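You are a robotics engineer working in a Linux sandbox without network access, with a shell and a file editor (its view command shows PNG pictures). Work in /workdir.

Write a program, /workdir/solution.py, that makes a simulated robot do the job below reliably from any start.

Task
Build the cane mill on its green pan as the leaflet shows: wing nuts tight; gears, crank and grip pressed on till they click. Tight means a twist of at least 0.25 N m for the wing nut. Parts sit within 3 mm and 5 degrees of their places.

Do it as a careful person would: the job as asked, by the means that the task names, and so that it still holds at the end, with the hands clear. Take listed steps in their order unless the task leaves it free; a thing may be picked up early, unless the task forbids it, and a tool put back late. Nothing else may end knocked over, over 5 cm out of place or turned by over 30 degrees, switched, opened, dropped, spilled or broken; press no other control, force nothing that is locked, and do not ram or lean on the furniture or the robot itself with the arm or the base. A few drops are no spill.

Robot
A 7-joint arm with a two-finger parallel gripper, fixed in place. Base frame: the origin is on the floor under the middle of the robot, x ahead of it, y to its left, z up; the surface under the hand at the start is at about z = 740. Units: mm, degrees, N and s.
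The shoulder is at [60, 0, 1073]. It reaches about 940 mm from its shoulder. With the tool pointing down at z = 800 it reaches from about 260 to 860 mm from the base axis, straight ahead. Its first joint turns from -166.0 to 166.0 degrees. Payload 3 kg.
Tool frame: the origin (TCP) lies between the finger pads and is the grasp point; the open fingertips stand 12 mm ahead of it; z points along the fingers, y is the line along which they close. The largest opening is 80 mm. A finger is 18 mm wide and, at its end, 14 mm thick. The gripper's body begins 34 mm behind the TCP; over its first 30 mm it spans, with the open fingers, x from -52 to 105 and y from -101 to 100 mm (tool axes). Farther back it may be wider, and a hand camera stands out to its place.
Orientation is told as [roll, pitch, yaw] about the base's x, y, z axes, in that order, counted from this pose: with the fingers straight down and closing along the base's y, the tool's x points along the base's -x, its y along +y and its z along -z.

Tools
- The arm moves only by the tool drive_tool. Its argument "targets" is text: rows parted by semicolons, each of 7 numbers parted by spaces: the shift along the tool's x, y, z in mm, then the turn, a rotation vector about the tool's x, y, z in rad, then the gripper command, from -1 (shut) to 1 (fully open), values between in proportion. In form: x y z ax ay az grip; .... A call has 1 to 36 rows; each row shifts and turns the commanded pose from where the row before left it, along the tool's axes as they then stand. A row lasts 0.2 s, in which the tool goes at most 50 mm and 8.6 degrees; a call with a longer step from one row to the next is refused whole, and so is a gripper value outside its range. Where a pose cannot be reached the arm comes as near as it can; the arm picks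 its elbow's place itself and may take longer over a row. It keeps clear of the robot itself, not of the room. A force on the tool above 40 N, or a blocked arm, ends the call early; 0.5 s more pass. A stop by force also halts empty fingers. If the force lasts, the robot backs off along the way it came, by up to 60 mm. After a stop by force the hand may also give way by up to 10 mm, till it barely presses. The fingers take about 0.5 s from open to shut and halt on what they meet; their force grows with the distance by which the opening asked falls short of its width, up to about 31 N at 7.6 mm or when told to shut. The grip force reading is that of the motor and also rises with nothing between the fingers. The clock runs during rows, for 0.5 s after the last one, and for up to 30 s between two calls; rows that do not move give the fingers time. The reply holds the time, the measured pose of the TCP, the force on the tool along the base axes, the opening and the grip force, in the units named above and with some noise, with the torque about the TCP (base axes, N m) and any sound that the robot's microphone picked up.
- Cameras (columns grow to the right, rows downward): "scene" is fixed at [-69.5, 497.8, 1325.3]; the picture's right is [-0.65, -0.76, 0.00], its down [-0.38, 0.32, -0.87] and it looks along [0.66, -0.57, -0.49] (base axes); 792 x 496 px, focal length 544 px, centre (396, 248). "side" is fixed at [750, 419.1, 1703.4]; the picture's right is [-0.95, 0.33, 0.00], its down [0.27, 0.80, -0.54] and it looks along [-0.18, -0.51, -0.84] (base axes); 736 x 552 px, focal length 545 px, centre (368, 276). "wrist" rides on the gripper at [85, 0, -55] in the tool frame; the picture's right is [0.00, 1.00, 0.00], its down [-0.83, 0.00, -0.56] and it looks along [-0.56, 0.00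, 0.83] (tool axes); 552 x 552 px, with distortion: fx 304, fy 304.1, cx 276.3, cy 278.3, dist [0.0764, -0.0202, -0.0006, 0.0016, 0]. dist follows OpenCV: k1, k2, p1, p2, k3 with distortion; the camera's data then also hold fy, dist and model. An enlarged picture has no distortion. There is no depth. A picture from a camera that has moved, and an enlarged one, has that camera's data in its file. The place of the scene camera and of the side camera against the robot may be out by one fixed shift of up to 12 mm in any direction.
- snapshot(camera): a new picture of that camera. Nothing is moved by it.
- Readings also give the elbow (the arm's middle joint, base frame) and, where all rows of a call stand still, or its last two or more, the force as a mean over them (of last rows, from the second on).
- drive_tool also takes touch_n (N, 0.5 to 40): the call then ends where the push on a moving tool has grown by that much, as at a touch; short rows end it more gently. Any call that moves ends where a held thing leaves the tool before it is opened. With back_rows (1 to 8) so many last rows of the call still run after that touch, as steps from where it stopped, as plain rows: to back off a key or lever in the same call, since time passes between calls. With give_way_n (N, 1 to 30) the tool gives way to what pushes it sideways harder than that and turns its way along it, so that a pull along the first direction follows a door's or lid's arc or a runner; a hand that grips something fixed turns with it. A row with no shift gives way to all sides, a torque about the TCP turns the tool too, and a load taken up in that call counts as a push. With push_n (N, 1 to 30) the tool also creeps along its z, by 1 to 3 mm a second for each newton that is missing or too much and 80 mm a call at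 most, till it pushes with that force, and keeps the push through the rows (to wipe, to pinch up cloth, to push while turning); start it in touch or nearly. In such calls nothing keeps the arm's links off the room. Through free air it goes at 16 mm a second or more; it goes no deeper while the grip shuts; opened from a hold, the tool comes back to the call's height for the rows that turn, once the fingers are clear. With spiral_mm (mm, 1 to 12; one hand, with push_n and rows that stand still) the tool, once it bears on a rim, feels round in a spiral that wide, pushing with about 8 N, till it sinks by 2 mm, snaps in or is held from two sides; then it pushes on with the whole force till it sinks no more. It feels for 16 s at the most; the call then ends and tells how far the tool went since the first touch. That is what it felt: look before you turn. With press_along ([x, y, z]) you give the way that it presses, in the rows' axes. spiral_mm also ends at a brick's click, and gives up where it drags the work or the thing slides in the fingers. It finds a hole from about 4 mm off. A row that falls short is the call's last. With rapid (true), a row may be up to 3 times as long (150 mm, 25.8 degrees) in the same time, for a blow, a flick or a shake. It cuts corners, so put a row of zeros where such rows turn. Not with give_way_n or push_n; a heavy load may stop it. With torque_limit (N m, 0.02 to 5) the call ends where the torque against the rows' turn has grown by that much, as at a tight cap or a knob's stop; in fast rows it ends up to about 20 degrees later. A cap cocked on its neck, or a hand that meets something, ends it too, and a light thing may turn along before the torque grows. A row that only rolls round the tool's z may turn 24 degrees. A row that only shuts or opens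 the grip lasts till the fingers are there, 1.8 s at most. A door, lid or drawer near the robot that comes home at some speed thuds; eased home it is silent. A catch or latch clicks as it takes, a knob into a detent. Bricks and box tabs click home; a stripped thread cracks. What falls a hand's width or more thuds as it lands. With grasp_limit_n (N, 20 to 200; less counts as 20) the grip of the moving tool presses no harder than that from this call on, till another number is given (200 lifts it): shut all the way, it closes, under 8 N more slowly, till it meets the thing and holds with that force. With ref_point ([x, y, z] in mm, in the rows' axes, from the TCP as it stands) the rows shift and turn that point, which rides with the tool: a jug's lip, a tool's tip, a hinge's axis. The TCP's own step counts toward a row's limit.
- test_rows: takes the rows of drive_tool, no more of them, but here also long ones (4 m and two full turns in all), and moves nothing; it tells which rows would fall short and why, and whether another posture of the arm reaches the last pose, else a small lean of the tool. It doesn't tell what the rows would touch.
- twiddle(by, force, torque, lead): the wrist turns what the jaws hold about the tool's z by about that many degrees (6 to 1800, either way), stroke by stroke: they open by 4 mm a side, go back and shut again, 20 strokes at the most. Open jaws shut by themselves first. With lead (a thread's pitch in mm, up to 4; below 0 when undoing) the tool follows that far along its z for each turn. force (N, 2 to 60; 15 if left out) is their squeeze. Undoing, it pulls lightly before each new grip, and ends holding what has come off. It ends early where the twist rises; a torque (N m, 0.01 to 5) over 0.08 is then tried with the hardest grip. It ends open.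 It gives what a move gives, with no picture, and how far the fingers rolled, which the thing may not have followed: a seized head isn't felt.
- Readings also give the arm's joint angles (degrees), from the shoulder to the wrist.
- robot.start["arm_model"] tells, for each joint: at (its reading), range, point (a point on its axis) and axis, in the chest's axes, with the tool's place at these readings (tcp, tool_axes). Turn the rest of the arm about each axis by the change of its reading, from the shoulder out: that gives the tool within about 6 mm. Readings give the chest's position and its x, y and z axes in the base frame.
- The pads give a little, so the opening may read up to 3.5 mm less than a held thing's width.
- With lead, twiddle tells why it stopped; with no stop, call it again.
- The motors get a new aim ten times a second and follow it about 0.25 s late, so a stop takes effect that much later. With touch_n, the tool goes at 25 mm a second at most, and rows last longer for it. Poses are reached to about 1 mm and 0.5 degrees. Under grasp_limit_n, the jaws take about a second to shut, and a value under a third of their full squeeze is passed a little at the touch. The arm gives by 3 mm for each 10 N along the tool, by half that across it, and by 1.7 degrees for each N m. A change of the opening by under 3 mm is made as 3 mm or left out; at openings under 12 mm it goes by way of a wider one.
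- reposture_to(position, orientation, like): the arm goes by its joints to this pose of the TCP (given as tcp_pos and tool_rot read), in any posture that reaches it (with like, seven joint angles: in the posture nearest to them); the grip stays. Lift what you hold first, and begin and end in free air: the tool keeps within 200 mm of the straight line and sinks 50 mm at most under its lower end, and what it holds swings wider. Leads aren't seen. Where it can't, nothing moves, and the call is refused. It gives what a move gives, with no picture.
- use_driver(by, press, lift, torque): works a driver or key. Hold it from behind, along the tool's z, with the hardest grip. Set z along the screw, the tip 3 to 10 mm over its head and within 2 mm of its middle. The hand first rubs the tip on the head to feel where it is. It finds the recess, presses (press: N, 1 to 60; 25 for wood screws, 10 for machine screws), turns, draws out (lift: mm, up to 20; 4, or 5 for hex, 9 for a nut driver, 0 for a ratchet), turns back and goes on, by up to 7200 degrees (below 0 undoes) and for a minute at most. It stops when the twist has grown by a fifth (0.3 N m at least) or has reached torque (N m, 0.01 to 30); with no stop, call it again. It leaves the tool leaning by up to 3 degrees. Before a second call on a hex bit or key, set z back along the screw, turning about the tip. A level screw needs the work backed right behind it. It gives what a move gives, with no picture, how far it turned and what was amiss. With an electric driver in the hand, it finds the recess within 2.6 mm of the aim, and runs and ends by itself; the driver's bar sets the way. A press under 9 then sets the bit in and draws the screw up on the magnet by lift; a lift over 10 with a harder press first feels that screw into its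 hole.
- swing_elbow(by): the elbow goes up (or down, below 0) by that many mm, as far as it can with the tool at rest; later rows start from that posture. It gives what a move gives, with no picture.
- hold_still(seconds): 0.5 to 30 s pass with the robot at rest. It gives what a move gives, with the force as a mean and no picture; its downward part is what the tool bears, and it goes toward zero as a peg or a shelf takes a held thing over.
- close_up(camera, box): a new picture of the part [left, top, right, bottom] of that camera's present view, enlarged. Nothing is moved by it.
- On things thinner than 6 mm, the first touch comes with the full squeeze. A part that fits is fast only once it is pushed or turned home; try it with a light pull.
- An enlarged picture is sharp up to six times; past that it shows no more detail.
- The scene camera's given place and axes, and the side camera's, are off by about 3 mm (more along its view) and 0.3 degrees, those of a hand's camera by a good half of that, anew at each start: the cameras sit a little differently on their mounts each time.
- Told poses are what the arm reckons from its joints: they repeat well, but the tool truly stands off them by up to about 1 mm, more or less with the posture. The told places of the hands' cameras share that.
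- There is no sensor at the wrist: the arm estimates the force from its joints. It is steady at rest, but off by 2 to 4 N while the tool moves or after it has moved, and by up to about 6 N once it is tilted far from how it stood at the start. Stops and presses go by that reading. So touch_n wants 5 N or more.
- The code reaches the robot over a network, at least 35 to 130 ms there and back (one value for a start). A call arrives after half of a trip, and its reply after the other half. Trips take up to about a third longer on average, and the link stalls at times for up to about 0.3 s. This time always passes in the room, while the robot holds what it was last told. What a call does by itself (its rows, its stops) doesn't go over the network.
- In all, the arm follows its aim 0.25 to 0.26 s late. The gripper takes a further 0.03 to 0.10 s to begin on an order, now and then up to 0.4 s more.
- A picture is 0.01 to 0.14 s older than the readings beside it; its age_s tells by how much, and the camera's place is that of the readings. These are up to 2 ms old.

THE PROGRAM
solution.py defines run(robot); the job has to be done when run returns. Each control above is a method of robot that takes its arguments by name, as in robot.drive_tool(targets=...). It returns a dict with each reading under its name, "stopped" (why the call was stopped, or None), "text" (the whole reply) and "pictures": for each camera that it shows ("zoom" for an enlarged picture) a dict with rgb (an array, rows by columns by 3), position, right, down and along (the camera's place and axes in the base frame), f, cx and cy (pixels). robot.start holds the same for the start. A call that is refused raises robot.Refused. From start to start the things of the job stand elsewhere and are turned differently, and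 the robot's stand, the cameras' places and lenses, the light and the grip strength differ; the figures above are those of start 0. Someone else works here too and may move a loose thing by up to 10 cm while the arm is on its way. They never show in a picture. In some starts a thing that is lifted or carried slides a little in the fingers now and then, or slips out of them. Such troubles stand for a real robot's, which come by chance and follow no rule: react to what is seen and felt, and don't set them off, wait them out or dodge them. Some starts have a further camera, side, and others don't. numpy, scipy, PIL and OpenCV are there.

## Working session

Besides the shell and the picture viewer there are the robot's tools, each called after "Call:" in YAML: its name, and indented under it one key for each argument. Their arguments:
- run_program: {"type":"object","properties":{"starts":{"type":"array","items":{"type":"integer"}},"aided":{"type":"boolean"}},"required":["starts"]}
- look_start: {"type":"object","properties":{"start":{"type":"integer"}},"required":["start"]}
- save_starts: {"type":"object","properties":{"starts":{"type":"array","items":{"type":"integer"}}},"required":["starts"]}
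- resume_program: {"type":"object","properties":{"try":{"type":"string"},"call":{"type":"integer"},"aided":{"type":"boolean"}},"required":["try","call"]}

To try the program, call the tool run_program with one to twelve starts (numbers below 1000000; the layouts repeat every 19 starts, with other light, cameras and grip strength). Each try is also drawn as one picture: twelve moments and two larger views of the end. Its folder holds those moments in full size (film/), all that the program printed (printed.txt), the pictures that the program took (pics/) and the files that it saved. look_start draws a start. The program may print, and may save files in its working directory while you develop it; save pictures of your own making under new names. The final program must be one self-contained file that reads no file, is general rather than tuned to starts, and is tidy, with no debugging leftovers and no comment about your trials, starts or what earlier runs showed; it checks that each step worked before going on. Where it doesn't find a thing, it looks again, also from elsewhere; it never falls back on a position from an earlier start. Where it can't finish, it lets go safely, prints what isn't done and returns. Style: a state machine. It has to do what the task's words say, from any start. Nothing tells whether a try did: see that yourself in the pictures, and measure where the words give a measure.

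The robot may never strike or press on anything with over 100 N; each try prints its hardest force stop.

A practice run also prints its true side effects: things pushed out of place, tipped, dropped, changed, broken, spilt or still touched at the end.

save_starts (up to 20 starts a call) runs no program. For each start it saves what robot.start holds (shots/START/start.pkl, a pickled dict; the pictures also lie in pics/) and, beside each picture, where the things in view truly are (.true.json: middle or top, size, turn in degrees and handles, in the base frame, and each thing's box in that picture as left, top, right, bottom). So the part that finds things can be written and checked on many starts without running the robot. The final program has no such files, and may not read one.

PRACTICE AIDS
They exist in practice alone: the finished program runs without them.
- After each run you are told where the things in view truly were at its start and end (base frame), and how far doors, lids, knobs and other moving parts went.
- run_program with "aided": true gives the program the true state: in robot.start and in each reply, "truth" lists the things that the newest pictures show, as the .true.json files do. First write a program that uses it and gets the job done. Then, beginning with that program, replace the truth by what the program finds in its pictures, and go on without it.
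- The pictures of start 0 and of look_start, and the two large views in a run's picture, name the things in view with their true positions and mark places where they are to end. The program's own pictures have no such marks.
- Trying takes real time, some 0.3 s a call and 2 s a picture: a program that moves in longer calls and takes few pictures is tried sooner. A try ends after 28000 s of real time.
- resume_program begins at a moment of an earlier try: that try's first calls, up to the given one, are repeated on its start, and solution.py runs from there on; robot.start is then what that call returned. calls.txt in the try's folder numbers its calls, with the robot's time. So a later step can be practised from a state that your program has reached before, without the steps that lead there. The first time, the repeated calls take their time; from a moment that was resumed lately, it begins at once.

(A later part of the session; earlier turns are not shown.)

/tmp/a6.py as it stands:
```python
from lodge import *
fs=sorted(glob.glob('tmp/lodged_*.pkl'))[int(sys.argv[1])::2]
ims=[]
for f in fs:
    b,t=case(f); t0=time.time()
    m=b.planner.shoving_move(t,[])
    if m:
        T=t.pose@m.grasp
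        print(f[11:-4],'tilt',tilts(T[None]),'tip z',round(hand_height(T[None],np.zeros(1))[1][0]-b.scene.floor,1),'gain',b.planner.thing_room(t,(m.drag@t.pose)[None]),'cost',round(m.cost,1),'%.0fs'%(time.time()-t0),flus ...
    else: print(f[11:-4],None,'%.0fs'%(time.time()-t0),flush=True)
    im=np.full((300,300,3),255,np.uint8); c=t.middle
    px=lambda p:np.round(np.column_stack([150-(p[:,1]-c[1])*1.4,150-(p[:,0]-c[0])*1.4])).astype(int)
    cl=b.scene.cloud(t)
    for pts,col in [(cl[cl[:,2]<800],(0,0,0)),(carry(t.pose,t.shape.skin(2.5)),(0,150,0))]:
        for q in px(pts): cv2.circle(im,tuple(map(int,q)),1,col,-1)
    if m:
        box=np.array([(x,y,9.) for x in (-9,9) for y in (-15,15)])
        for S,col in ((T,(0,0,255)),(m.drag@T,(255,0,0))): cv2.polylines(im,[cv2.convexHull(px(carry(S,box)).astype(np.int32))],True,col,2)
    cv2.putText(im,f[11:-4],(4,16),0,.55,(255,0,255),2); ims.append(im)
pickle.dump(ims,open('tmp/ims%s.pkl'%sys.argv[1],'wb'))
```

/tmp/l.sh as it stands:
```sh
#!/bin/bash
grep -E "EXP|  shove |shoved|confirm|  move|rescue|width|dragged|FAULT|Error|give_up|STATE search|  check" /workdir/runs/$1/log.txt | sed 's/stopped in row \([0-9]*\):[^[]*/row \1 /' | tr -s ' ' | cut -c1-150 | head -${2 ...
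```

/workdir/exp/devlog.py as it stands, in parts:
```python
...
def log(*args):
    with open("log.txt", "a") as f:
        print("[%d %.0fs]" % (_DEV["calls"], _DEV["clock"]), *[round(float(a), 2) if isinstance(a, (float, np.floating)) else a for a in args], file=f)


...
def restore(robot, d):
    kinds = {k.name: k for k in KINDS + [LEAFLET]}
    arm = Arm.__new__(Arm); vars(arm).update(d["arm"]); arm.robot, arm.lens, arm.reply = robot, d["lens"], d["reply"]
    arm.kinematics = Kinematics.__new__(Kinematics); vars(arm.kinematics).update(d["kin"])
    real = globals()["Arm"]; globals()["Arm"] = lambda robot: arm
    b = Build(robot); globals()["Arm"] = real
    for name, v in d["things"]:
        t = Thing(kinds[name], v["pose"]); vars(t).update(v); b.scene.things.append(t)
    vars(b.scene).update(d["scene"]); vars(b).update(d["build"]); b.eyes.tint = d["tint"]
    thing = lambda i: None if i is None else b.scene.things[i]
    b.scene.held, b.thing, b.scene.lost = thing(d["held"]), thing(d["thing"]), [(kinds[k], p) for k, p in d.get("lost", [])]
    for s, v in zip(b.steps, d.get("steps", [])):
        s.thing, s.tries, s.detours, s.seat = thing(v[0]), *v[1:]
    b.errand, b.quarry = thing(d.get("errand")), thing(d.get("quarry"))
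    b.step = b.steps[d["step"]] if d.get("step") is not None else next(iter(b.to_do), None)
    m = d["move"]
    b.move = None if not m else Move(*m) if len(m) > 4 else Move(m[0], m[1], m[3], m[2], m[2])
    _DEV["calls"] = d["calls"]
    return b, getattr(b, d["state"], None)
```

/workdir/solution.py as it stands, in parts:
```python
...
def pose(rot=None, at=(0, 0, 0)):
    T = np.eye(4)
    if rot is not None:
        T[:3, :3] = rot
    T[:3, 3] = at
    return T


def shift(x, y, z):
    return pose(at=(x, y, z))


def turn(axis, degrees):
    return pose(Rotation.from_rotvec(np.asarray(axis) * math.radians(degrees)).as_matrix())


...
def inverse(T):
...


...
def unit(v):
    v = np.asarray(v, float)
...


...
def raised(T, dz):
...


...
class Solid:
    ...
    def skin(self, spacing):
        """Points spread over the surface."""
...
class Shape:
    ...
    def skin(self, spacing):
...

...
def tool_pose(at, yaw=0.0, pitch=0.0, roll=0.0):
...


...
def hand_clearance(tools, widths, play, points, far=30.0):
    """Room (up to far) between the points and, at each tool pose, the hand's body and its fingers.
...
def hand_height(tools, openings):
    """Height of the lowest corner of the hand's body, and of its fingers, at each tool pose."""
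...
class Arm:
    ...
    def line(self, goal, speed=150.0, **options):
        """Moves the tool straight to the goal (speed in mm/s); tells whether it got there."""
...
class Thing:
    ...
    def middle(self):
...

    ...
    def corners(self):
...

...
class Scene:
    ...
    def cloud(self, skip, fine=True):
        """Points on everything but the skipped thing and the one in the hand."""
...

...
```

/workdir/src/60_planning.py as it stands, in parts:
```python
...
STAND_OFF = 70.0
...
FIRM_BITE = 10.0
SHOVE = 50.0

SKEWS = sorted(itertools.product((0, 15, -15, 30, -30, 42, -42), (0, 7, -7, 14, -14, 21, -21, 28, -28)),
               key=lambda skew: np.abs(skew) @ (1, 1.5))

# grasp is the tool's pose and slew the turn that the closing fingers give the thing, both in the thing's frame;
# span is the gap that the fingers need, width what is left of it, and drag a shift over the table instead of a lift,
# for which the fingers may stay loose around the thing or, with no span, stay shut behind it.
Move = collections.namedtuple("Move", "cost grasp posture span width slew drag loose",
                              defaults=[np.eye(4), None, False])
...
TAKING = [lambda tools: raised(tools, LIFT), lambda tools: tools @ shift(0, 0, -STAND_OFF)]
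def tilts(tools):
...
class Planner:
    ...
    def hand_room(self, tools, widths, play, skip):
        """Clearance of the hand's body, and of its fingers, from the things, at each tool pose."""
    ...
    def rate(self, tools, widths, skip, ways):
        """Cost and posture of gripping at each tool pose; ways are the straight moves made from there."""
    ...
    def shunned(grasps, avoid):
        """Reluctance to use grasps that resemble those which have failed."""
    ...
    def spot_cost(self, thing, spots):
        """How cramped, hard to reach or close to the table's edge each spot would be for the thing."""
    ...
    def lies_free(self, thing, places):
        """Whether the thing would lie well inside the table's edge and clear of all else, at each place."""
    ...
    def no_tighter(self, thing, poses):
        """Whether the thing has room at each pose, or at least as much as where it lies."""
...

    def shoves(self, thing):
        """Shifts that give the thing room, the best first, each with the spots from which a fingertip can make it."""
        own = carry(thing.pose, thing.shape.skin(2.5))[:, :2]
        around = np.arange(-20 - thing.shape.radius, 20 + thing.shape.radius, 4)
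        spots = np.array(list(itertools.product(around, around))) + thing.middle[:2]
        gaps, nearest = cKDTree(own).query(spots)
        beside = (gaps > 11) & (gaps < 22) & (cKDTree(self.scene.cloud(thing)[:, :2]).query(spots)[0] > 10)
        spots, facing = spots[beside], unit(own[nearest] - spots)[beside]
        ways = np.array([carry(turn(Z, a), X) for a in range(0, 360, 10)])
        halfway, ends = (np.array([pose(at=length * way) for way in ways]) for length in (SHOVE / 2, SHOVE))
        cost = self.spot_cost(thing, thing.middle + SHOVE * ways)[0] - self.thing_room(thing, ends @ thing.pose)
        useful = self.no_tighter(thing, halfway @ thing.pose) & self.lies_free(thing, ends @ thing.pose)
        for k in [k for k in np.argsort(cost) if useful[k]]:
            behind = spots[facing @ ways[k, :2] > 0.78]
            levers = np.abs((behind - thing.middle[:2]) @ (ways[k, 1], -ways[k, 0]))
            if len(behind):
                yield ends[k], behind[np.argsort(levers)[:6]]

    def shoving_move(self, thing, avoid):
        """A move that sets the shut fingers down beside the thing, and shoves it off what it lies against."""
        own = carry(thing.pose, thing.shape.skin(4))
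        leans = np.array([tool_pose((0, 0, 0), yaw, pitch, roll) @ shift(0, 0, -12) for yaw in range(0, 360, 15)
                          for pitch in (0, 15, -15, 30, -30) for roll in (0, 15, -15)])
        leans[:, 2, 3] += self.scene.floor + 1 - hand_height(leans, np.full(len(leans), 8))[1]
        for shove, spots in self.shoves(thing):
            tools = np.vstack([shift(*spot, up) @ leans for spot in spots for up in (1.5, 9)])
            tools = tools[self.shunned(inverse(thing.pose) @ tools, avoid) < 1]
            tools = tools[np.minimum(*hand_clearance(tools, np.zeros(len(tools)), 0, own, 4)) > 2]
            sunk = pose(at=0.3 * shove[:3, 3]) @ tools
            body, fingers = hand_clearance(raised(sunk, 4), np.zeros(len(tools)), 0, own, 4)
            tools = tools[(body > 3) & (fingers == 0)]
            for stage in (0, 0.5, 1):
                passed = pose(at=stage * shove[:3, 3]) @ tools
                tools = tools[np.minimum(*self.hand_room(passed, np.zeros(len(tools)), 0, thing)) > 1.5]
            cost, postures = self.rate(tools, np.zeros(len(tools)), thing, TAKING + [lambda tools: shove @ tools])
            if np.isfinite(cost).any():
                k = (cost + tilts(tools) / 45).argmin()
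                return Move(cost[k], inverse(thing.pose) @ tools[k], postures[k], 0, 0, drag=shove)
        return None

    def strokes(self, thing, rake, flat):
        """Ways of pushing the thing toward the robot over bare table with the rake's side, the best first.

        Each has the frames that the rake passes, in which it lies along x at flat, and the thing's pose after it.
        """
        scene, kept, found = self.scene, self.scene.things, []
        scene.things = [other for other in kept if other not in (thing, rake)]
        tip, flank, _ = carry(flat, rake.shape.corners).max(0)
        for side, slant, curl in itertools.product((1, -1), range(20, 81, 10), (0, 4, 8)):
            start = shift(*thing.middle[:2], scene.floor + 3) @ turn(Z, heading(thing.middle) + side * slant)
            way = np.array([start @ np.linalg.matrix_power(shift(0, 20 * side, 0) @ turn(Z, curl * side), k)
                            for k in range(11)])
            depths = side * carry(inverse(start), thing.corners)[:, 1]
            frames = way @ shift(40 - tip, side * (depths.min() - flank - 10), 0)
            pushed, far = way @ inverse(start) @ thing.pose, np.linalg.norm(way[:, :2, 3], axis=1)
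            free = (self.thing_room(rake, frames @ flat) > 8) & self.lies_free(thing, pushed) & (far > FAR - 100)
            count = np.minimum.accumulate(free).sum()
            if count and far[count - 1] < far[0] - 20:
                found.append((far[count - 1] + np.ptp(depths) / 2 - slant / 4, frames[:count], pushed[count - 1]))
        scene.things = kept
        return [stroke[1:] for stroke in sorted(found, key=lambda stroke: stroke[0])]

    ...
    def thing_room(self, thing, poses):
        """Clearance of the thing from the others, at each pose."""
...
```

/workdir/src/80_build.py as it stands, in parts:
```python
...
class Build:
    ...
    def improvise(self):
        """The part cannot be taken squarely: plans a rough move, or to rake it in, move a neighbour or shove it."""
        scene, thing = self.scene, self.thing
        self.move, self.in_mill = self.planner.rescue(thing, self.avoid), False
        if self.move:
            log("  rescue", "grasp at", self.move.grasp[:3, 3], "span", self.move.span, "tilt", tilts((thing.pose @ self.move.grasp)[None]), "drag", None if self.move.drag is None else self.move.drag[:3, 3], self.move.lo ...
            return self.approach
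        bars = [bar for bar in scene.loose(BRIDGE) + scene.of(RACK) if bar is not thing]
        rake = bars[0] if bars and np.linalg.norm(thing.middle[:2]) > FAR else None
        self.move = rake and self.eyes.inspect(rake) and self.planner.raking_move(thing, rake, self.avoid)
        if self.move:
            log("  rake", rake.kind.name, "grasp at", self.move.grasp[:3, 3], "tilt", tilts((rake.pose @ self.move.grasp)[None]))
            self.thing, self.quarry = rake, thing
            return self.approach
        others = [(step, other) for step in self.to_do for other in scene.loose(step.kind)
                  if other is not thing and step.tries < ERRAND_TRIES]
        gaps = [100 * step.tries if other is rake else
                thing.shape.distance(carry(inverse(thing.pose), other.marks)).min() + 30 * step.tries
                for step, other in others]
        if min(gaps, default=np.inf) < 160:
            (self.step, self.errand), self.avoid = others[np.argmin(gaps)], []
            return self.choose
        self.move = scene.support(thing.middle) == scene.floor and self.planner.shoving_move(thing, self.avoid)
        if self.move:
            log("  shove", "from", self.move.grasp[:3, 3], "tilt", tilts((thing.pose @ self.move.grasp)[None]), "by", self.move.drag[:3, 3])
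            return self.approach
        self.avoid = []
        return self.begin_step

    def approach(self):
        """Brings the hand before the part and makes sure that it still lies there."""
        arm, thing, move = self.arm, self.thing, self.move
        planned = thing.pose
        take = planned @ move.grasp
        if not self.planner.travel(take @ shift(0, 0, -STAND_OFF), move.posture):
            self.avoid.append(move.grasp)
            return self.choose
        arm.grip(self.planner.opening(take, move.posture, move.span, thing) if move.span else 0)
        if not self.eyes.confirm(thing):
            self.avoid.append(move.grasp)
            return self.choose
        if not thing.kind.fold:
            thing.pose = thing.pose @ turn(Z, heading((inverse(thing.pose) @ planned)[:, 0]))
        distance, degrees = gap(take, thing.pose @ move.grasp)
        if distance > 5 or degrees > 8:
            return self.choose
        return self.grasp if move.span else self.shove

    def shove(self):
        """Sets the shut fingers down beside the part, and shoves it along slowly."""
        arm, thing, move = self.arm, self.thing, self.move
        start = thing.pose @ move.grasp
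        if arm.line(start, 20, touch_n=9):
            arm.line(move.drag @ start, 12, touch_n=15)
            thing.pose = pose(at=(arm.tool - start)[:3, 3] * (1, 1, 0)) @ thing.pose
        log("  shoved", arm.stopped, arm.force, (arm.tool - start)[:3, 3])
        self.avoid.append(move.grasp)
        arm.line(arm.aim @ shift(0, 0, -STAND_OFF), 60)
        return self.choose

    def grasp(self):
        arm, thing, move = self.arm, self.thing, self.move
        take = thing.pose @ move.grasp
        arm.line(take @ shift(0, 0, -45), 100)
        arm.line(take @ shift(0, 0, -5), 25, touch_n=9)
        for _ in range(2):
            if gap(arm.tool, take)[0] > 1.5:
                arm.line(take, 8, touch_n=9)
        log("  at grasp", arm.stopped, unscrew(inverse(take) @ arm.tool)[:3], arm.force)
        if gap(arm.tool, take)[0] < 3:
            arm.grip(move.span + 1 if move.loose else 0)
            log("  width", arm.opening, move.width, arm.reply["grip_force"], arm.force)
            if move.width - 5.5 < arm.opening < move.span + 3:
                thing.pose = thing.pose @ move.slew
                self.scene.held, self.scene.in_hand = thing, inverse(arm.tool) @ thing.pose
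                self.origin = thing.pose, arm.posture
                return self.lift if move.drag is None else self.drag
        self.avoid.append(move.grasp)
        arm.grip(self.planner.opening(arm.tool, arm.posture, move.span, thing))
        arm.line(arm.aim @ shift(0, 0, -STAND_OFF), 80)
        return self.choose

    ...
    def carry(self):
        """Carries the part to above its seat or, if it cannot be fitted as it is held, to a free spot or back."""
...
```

```bash
cd /workdir; python3 - <<'E'
p='src/60_planning.py'; s=open(p).read()
a=s.index('    def shoves(self, thing):'); b=s.index('    def strokes(self, thing, rake, flat):')
s=s[:a]+'''    def rolls(self, thing):
        """For a round thing on its side, a shift that rolls it toward more room, with the tool poses on its top."""
        across = np.cross(thing.pose[:3, 2], Z)
        if not thing.kind.fold and np.linalg.norm(across) > 0.99:
            rolls = np.array([pose(at=side * ROLL * across) for side in (1, -1)])
            roll = rolls[self.thing_room(thing, rolls @ thing.pose).argmax()]
            top = np.r_[carry(thing.pose, thing.kind.centre)[:2], thing.corners[:, 2].max() - 2] - roll[:3, 3] / 8
            if self.lies_free(thing, [roll @ thing.pose])[0]:
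                lowest = np.sign(LEANS[:, 2, :3].round(6)) * (-6.5, -14, 0) + (0, 0, 12)
                yield roll, pose(at=top) @ LEANS @ np.array([pose(at=-corner) for corner in lowest])

    def shoves(self, thing):
        """Shifts that give the thing room, the best first, each with the tool poses behind it."""
        own = carry(thing.pose, thing.shape.skin(2.5))
        around = np.arange(-20 - thing.shape.radius, 20 + thing.shape.radius, 4)
        spots = np.array(list(itertools.product(around, around))) + thing.middle[:2]
        gaps, nearest = cKDTree(own[:, :2]).query(spots)
        beside = (gaps > 11) & (gaps < 22) & (cKDTree(self.scene.cloud(thing)[:, :2]).query(spots)[0] > 10)
        spots, facing = spots[beside], unit(own[nearest, :2] - spots)[beside]
        ways = np.array([carry(turn(Z, a), X) for a in range(0, 360, 10)])
        halfway, ends = (np.array([pose(at=length * way) for way in ways]) for length in (SHOVE / 2, SHOVE))
        cost = self.spot_cost(thing, thing.middle + SHOVE * ways)[0] - self.thing_room(thing, ends @ thing.pose)
        useful = self.no_tighter(thing, halfway @ thing.pose) & self.lies_free(thing, ends @ thing.pose)
        standing = LEANS @ shift(0, 0, -12)
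        standing[:, 2, 3] += self.scene.floor - hand_height(standing, np.full(len(LEANS), 8))[1]
        for k in np.argsort(cost):
            behind = spots[facing @ ways[k, :2] > 0.78]
            if useful[k] and len(behind):
                levers = np.abs((behind - thing.middle[:2]) @ (ways[k, 1], -ways[k, 0]))
                tools = np.vstack([shift(*spot, up) @ standing for spot in behind[levers.argsort()[:6]] for up in (3, 10)])
                tools = tools[np.minimum(*hand_clearance(tools, np.zeros(len(tools)), 0, own, 4)) > 2]
                body, fingers = hand_clearance(pose(at=15 * ways[k] + 4 * Z) @ tools, np.zeros(len(tools)), 0, own, 4)
                yield ends[k], tools[(body > 3) & (fingers == 0)]

    def nudging_move(self, thing, avoid):
        """A move in which the shut fingers roll or shove the thing off what it lies against."""
        for nudge, tools in itertools.chain(self.rolls(thing), self.shoves(thing)):
            tools = tools[self.shunned(inverse(thing.pose) @ tools, avoid) < 1]
            for share in (0, 0.5, 1):
                passed = pose(at=share * nudge[:3, 3]) @ tools
                tools = tools[np.minimum(*self.hand_room(passed, np.zeros(len(tools)), 0, thing)) > 1.5]
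            cost, postures = self.rate(tools, np.zeros(len(tools)), thing, TAKING + [lambda tools: nudge @ tools])
            if np.isfinite(cost).any():
                k = (cost + tilts(tools) / 45).argmin()
                return Move(cost[k], inverse(thing.pose) @ tools[k], postures[k], 0, 0, drag=nudge)
        return None

'''+s[b:]
s=s.replace("SHOVE = 50.0\n","ROLL = 30.0\nSHOVE = 50.0\n")
s=s.replace('''               key=lambda skew: np.abs(skew) @ (1, 1.5))
''','''               key=lambda skew: np.abs(skew) @ (1, 1.5))
LEANS = np.array([tool_pose((0, 0, 0), yaw, pitch, roll)
                  for yaw in range(0, 360, 15) for pitch in (0, 15, -15, 30, -30) for roll in (0, 15, -15)])
''')
s=s.replace("or, with no span, stay shut behind it.","or, with no span, be shut and nudge it.")
open(p,'w').write(s)
p='src/80_build.py'; s=open(p).read()
s=s.replace("shoving_move","nudging_move").replace("or shove it.","or nudge it.").replace("else self.shove","else self.nudge")
a=s.index('    def shove(self):'); b=s.index('    def grasp(self):')
s=s[:a]+'''    def nudge(self):
        """Sets the shut fingers down on or behind the part, and moves it along slowly."""
        arm, thing, move = self.arm, self.thing, self.move
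        start = thing.pose @ move.grasp
        arm.line(raised(start, 3), 20, touch_n=9)
        if not arm.stopped and arm.line(start, 5, touch_n=12):
            log("  nudging", arm.stopped, arm.force, (arm.tool - start)[:3, 3])
            arm.line(move.drag @ raised(arm.aim, -1), 20, touch_n=15)
            thing.pose = pose(at=(arm.tool - start)[:3, 3] * (0.5, 0.5, 0)) @ thing.pose
        log("  shoved", arm.stopped, arm.force, (arm.tool - start)[:3, 3])
        self.avoid.append(move.grasp)
        arm.line(arm.aim @ shift(0, 0, -STAND_OFF), 60)
        return self.choose

'''+s[b:]
open(p,'w').write(s)
E
sed -i 's/shoving_move/nudging_move/' /tmp/a6.py; sed -i 's/|shoved|/|shoved|nudging|/' /tmp/l.sh
(timeout 560 python3 /tmp/a6.py 0 > tmp/mc1.txt 2>&1 & timeout 560 python3 /tmp/a6.py 1 > tmp/mc2.txt 2>&1; wait); sort tmp/mc1.txt tmp/mc2.txt | grep -v wing_nut; ./resume.sh runs/057_start184/states/0243_improvise.pkl;  python3 -m py_compile solution.py && echo ok; sed -i 's/        s.thing, s.tries, s.detours, s.seat = thing(v\[0\]), \*v\[1:\]/&\n    b.steps = b.steps[:len(d.get("steps", b.steps))]/' exp/devlog.py; ./resume.sh runs/057_start184/states/0243_improvise.pkl; grep -n "b.steps = b.steps" solution.py
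```

```text
crank_back_1 None 61s
drive_roller_leaflet_1 tilt [33.23] tip z 51.8 gain [26.68] cost 1.0 1s
side_roller_back_2 tilt [15.] tip z 51.7 gain [29.92] cost 0.7 0s
side_roller_leaflet_1 tilt [21.09] tip z 11.0 gain [8.72] cost 0.7 3s
sleeve_back_0 None 0s
sleeve_back_1 tilt [33.23] tip z 10.9 gain [30.] cost 0.8 4s
sleeve_back_2 tilt [15.] tip z 10.0 gain [30.] cost 0.1 4s
sleeve_back_3 tilt [15.] tip z 10.0 gain [30.] cost 0.3 3s
sleeve_end_1 tilt [15.] tip z 10.0 gain [25.22] cost 0.2 2s
sleeve_end_3 tilt [15.] tip z 11.0 gain [16.58] cost 0.4 3s
sleeve_front_0 tilt [21.09] tip z 19.8 gain [30.] cost 1.4 1s
sleeve_front_1 tilt [21.09] tip z 19.7 gain [16.68] cost 1.2 1s
sleeve_front_2 tilt [21.09] tip z 19.7 gain [18.85] cost 1.8 1s
sleeve_front_3 tilt [30.] tip z 10.0 gain [24.87] cost 1.0 3s
sleeve_leaflet_1 None 8s
sleeve_leaflet_2 tilt [15.] tip z 20.1 gain [28.87] cost 1.3 0s
sleeve_leaflet_3 tilt [21.09] tip z 11.0 gain [10.79] cost 0.6 4s
steel_gear_leaflet_3 None 30s
ok
2873:    b.steps = b.steps[:len(d.get("steps", b.steps))]
```

Call:
resume_program:
  try: "057_start184"
  call: 243
  aided: true

```text
start 184: the program ran to its end; ended at 711 s after 146 calls; force stops 0; side effects: none; picture: runs/058_start184/film.png
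truly, at the start (base frame, mm): side roller middle [817.0, 458.0, 810.0], turned -128.0 degrees; side roller middle [764.0, 403.0, 767.0], turned -90.0 degrees; drive roller middle [367.0, 283.0, 822.0], turned 29.0 degrees; spacer sleeve middle [469.0, 442.0, 796.0], turned -108.0 degrees; spacer sleeve middle [444.0, 366.0, 796.0], turned -108.0 degrees; mill bridge middle [615.0, -293.0, 750.0], turned -89.0 degrees; juice strainer middle [391.0, 107.0, 756.0], turned 113.0 degrees; wing nut middle [734.0, 271.0, 751.0], turned 15.0 degrees; wing nut middle [447.0, 534.0, 751.0], turned 148.0 degrees; brass gear middle [713.0, -134.0, 754.0], turned -176.0 degrees; steel gear middle [706.0, 98.0, 752.0], turned 21.0 degrees; steel gear middle [443.0, -224.0, 752.0], turned -32.0 degrees; mill crank middle [545.0, -304.0, 752.0], turned -87.0 degrees; crank grip middle [786.0, -206.0, 754.0], turned -175.0 degrees
truly, at the end (base frame, mm): side roller middle [582.0, 44.0, 852.0], turned 4.0 degrees; side roller middle [582.0, 156.0, 852.0], turned 125.0 degrees; drive roller middle [582.0, 100.0, 865.0], turned -62.0 degrees; spacer sleeve middle [582.0, -25.0, 828.0], turned 97.0 degrees; spacer sleeve middle [581.0, 225.0, 828.0], turned -95.0 degrees; mill bridge middle [615.0, -293.0, 750.0], turned -89.0 degrees; juice strainer middle [511.0, 99.0, 786.0], turned 111.0 degrees; wing nut middle [734.0, 271.0, 751.0], turned 15.0 degrees; wing nut middle [447.0, 534.0, 751.0], turned 148.0 degrees; brass gear middle [713.0, -134.0, 754.0], turned -176.0 degrees; steel gear middle [706.0, 98.0, 752.0], turned 21.0 degrees; steel gear middle [443.0, -224.0, 752.0], turned -32.0 degrees; mill crank middle [545.0, -304.0, 752.0], turned -87.0 degrees; crank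 grip middle [786.0, -206.0, 754.0], turned -175.0 degrees
Done.
```

```bash
cd /workdir; /tmp/l.sh $(ls runs | tail -1)
```

```text
[243 0s] shove from [-17.6 5.9 115.1] tilt [21.1] by [25. 43.3 0. ]
[249 411s] confirm sleeve 0.88 0 [-0. 0.2 0.2] 0.33
[251 417s] nudging None [-0.9 1.2 1.6] [0.6 0.2 0.2]
[252 420s] shoved None [-1.7 -0.9 1. ] [25.4 43.4 -0. ]
[255 424s] confirm sleeve 0.92 0 [-10.9 -3.8 -0.3] 2.17
[268 440s] shove from [-13.3 1.4 117.4] tilt [30.] by [25. 43.3 0. ]
[272 472s] confirm sleeve 0.89 0 [ 0.2 -0.4 -0.1] 0.45
[274 477s] nudging None [-1.7 1. 0.3] [-0.1 -0.4 -0.6]
[275 481s] shoved None [-2.3 -0.2 0.4] [24.7 43. -1.5]
[281 490s] confirm sleeve 0.87 0 [-9.8 11.9 -0.2] 4.86
[289 502s] shove from [-25.7 5.7 53.1] tilt [33.2] by [29.7 4.3 -0. ]
[292 530s] confirm sleeve 0.92 0 [0.3 0.3 0.5] 0.46
[294 535s] nudging None [-1.1 1.7 4.7] [0.9 0.6 1.7]
[295 538s] shoved None [-2.4 1.4 0.2] [29.9 6. -0.3]
[299 546s] confirm sleeve 0.9 0 [-7.2 -1.1 -0.3] 0.07
[311 559s] shove from [-22.6 -6.8 47.7] tilt [15.] by [29.7 4.3 -0. ]
[314 589s] confirm sleeve 0.92 0 [ 0.1 -0.4 0.4] 0.16
[316 594s] nudging None [-2.6 0.1 4.8] [ 1.5 -0.1 1.7]
[317 596s] shoved None [-2.9 1.2 4.5] [31. 4.2 -0.1]
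[323 605s] confirm sleeve 0.87 0 [1.2 0.9 0.2] 0.18
[334 617s] rescue grasp at [-5.7 0. 2.9] span 22.0 tilt [22.7] drag None False
[338 626s] confirm sleeve 0.9 0 [-0.3 0.6 0.5] 0.29
[342 632s] width 20.0 22 35.2 [-0.3 0.2 1.8]
[356 663s] confirm sleeve 0.83 0 [-0.3 -0.5 -1. ] 0.07
[358 664s] confirm sleeve 0.85 0 [ 0.4 0. -0.2] 0.07
[359 664s] move 4.97 True grasp at [-3. 0. 4.] w 22 tilt [0.] at [ 333.5 -398.5 750.6]
[363 672s] confirm sleeve 0.93 0 [-0.2 -0.2 -0.1] 0.15
[367 678s] width 20.0 22 35.4 [-0.8 1.1 0.4]
[385 704s] confirm sleeve 0.91 0 [ 0.1 0.5 -0.8] 0.48
[385 704s] check True 0.87 -0.76 0.46 False
```

```bash
cd /workdir && python3 final.py; wc -l solution.py src/*.py; ls runs | tail -5
```

```text
long 1570
2759 lines
  2759 solution.py
   217 src/10_geometry.py
    68 src/15_hand.py
   218 src/20_parts.py
   186 src/30_vision.py
   192 src/35_finding.py
   178 src/40_arm.py
    87 src/50_scene.py
    39 src/55_steps.py
   595 src/60_planning.py
   455 src/70_eyes.py
   566 src/80_build.py
  5560 total
054_start180
055_start189
056_start184
057_start184
058_start184
```

```bash
cd /workdir && sed -n 1560,1580p solution.py; cat final.py
```

```text
        ways = np.array([carry(turn(Z, a), X) for a in range(0, 360, 10)])
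        halfway, ends = (np.array([pose(at=length * way) for way in ways]) for length in (SHOVE / 2, SHOVE))
        cost = self.spot_cost(thing, thing.middle + SHOVE * ways)[0] - self.thing_room(thing, ends @ thing.pose)
        useful = self.no_tighter(thing, halfway @ thing.pose) & self.lies_free(thing, ends @ thing.pose)
        standing = LEANS @ shift(0, 0, -12)
        standing[:, 2, 3] += self.scene.floor - hand_height(standing, np.full(len(LEANS), 8))[1]
        for k in np.argsort(cost):
            behind = spots[facing @ ways[k, :2] > 0.78]
            if useful[k] and len(behind):
                levers = np.abs((behind - thing.middle[:2]) @ (ways[k, 1], -ways[k, 0]))
                tools = np.vstack([shift(*spot, up) @ standing for spot in behind[levers.argsort()[:6]] for up in (3, 10)])
                tools = tools[np.minimum(*hand_clearance(tools, np.zeros(len(tools)), 0, own, 4)) > 2]
                body, fingers = hand_clearance(pose(at=15 * ways[k] + 4 * Z) @ tools, np.zeros(len(tools)), 0, own, 4)
                yield ends[k], tools[(body > 3) & (fingers == 0)]

    def nudging_move(self, thing, avoid):
        """A move in which the shut fingers roll or shove the thing off what it lies against."""
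        for nudge, tools in itertools.chain(self.rolls(thing), self.shoves(thing)):
            tools = tools[self.shunned(inverse(thing.pose) @ tools, avoid) < 1]
            for share in (0, 0.5, 1):
                passed = pose(at=share * nudge[:3, 3]) @ tools
"""Writes solution.py from src/ without the development hooks."""
import glob, re, ast, py_compile, builtins
s = "".join(open(f).read() for f in sorted(glob.glob("/workdir/src/*.py")))
s = "".join(l for l in s.splitlines(True) if not re.match(r"\s*(log|checkpoint)\(", l))
for a, b in [("    def run(self, state=None):\n        state, faults = state or self.find_mill, 0\n",
              "    def run(self):\n        state, faults = self.find_mill, 0\n")]:
    assert s.count(a) == 1
    s = s.replace(a, b)
s += "\n\ndef run(robot):\n    Build(robot).run()\n"
open("/workdir/solution.py", "w").write(s)
py_compile.compile("/workdir/solution.py", doraise=True)
tree = ast.parse(s)
loads = {n.id for n in ast.walk(tree) if isinstance(n, ast.Name) and isinstance(n.ctx, ast.Load)} | {n.attr for n in ast.walk(tree) if isinstance(n, ast.Attribute) and isinstance(n.ctx, ast.Load)}
defined = set(dir(builtins))
for n in ast.walk(tree):
    if isinstance(n, (ast.FunctionDef, ast.ClassDef)):
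        defined.add(n.name)
        if n.name not in loads and not n.name.startswith("__") and n.name != "run": print("unused def", n.name)
    if isinstance(n, ast.Name) and isinstance(n.ctx, ast.Store):
        defined.add(n.id)
        if n.id not in loads and n.id != "_": print("unused name", n.id, n.lineno)
    if isinstance(n, ast.arg): defined.add(n.arg)
    if isinstance(n, ast.alias): defined.add(n.asname or n.name)
    if isinstance(n, ast.ExceptHandler) and n.name: defined.add(n.name)
    if isinstance(n, ast.Attribute) and isinstance(n.ctx, ast.Store) and n.attr not in loads: print("unused attr", n.attr, n.lineno)
    if isinstance(n, ast.FunctionDef):
        used = {m.id for m in ast.walk(n) if isinstance(m, ast.Name) and isinstance(m.ctx, ast.Load)}
        for m in ast.walk(n):
            if isinstance(m, ast.Name) and isinstance(m.ctx, ast.Store) and m.id not in used and m.id != "_": print("unused local", n.name, m.id, m.lineno)
        for a in n.args.args:
            if a.arg not in used and a.arg != "self": print("unused arg", n.name, a.arg)
for n in ast.walk(tree):
    if isinstance(n, ast.Name) and n.id not in defined: print("undefined", n.id, n.lineno)
for i, l in enumerate(s.splitlines(), 1):
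    if len(l) > 120: print("long", i)
print(len(s.splitlines()), "lines")
```

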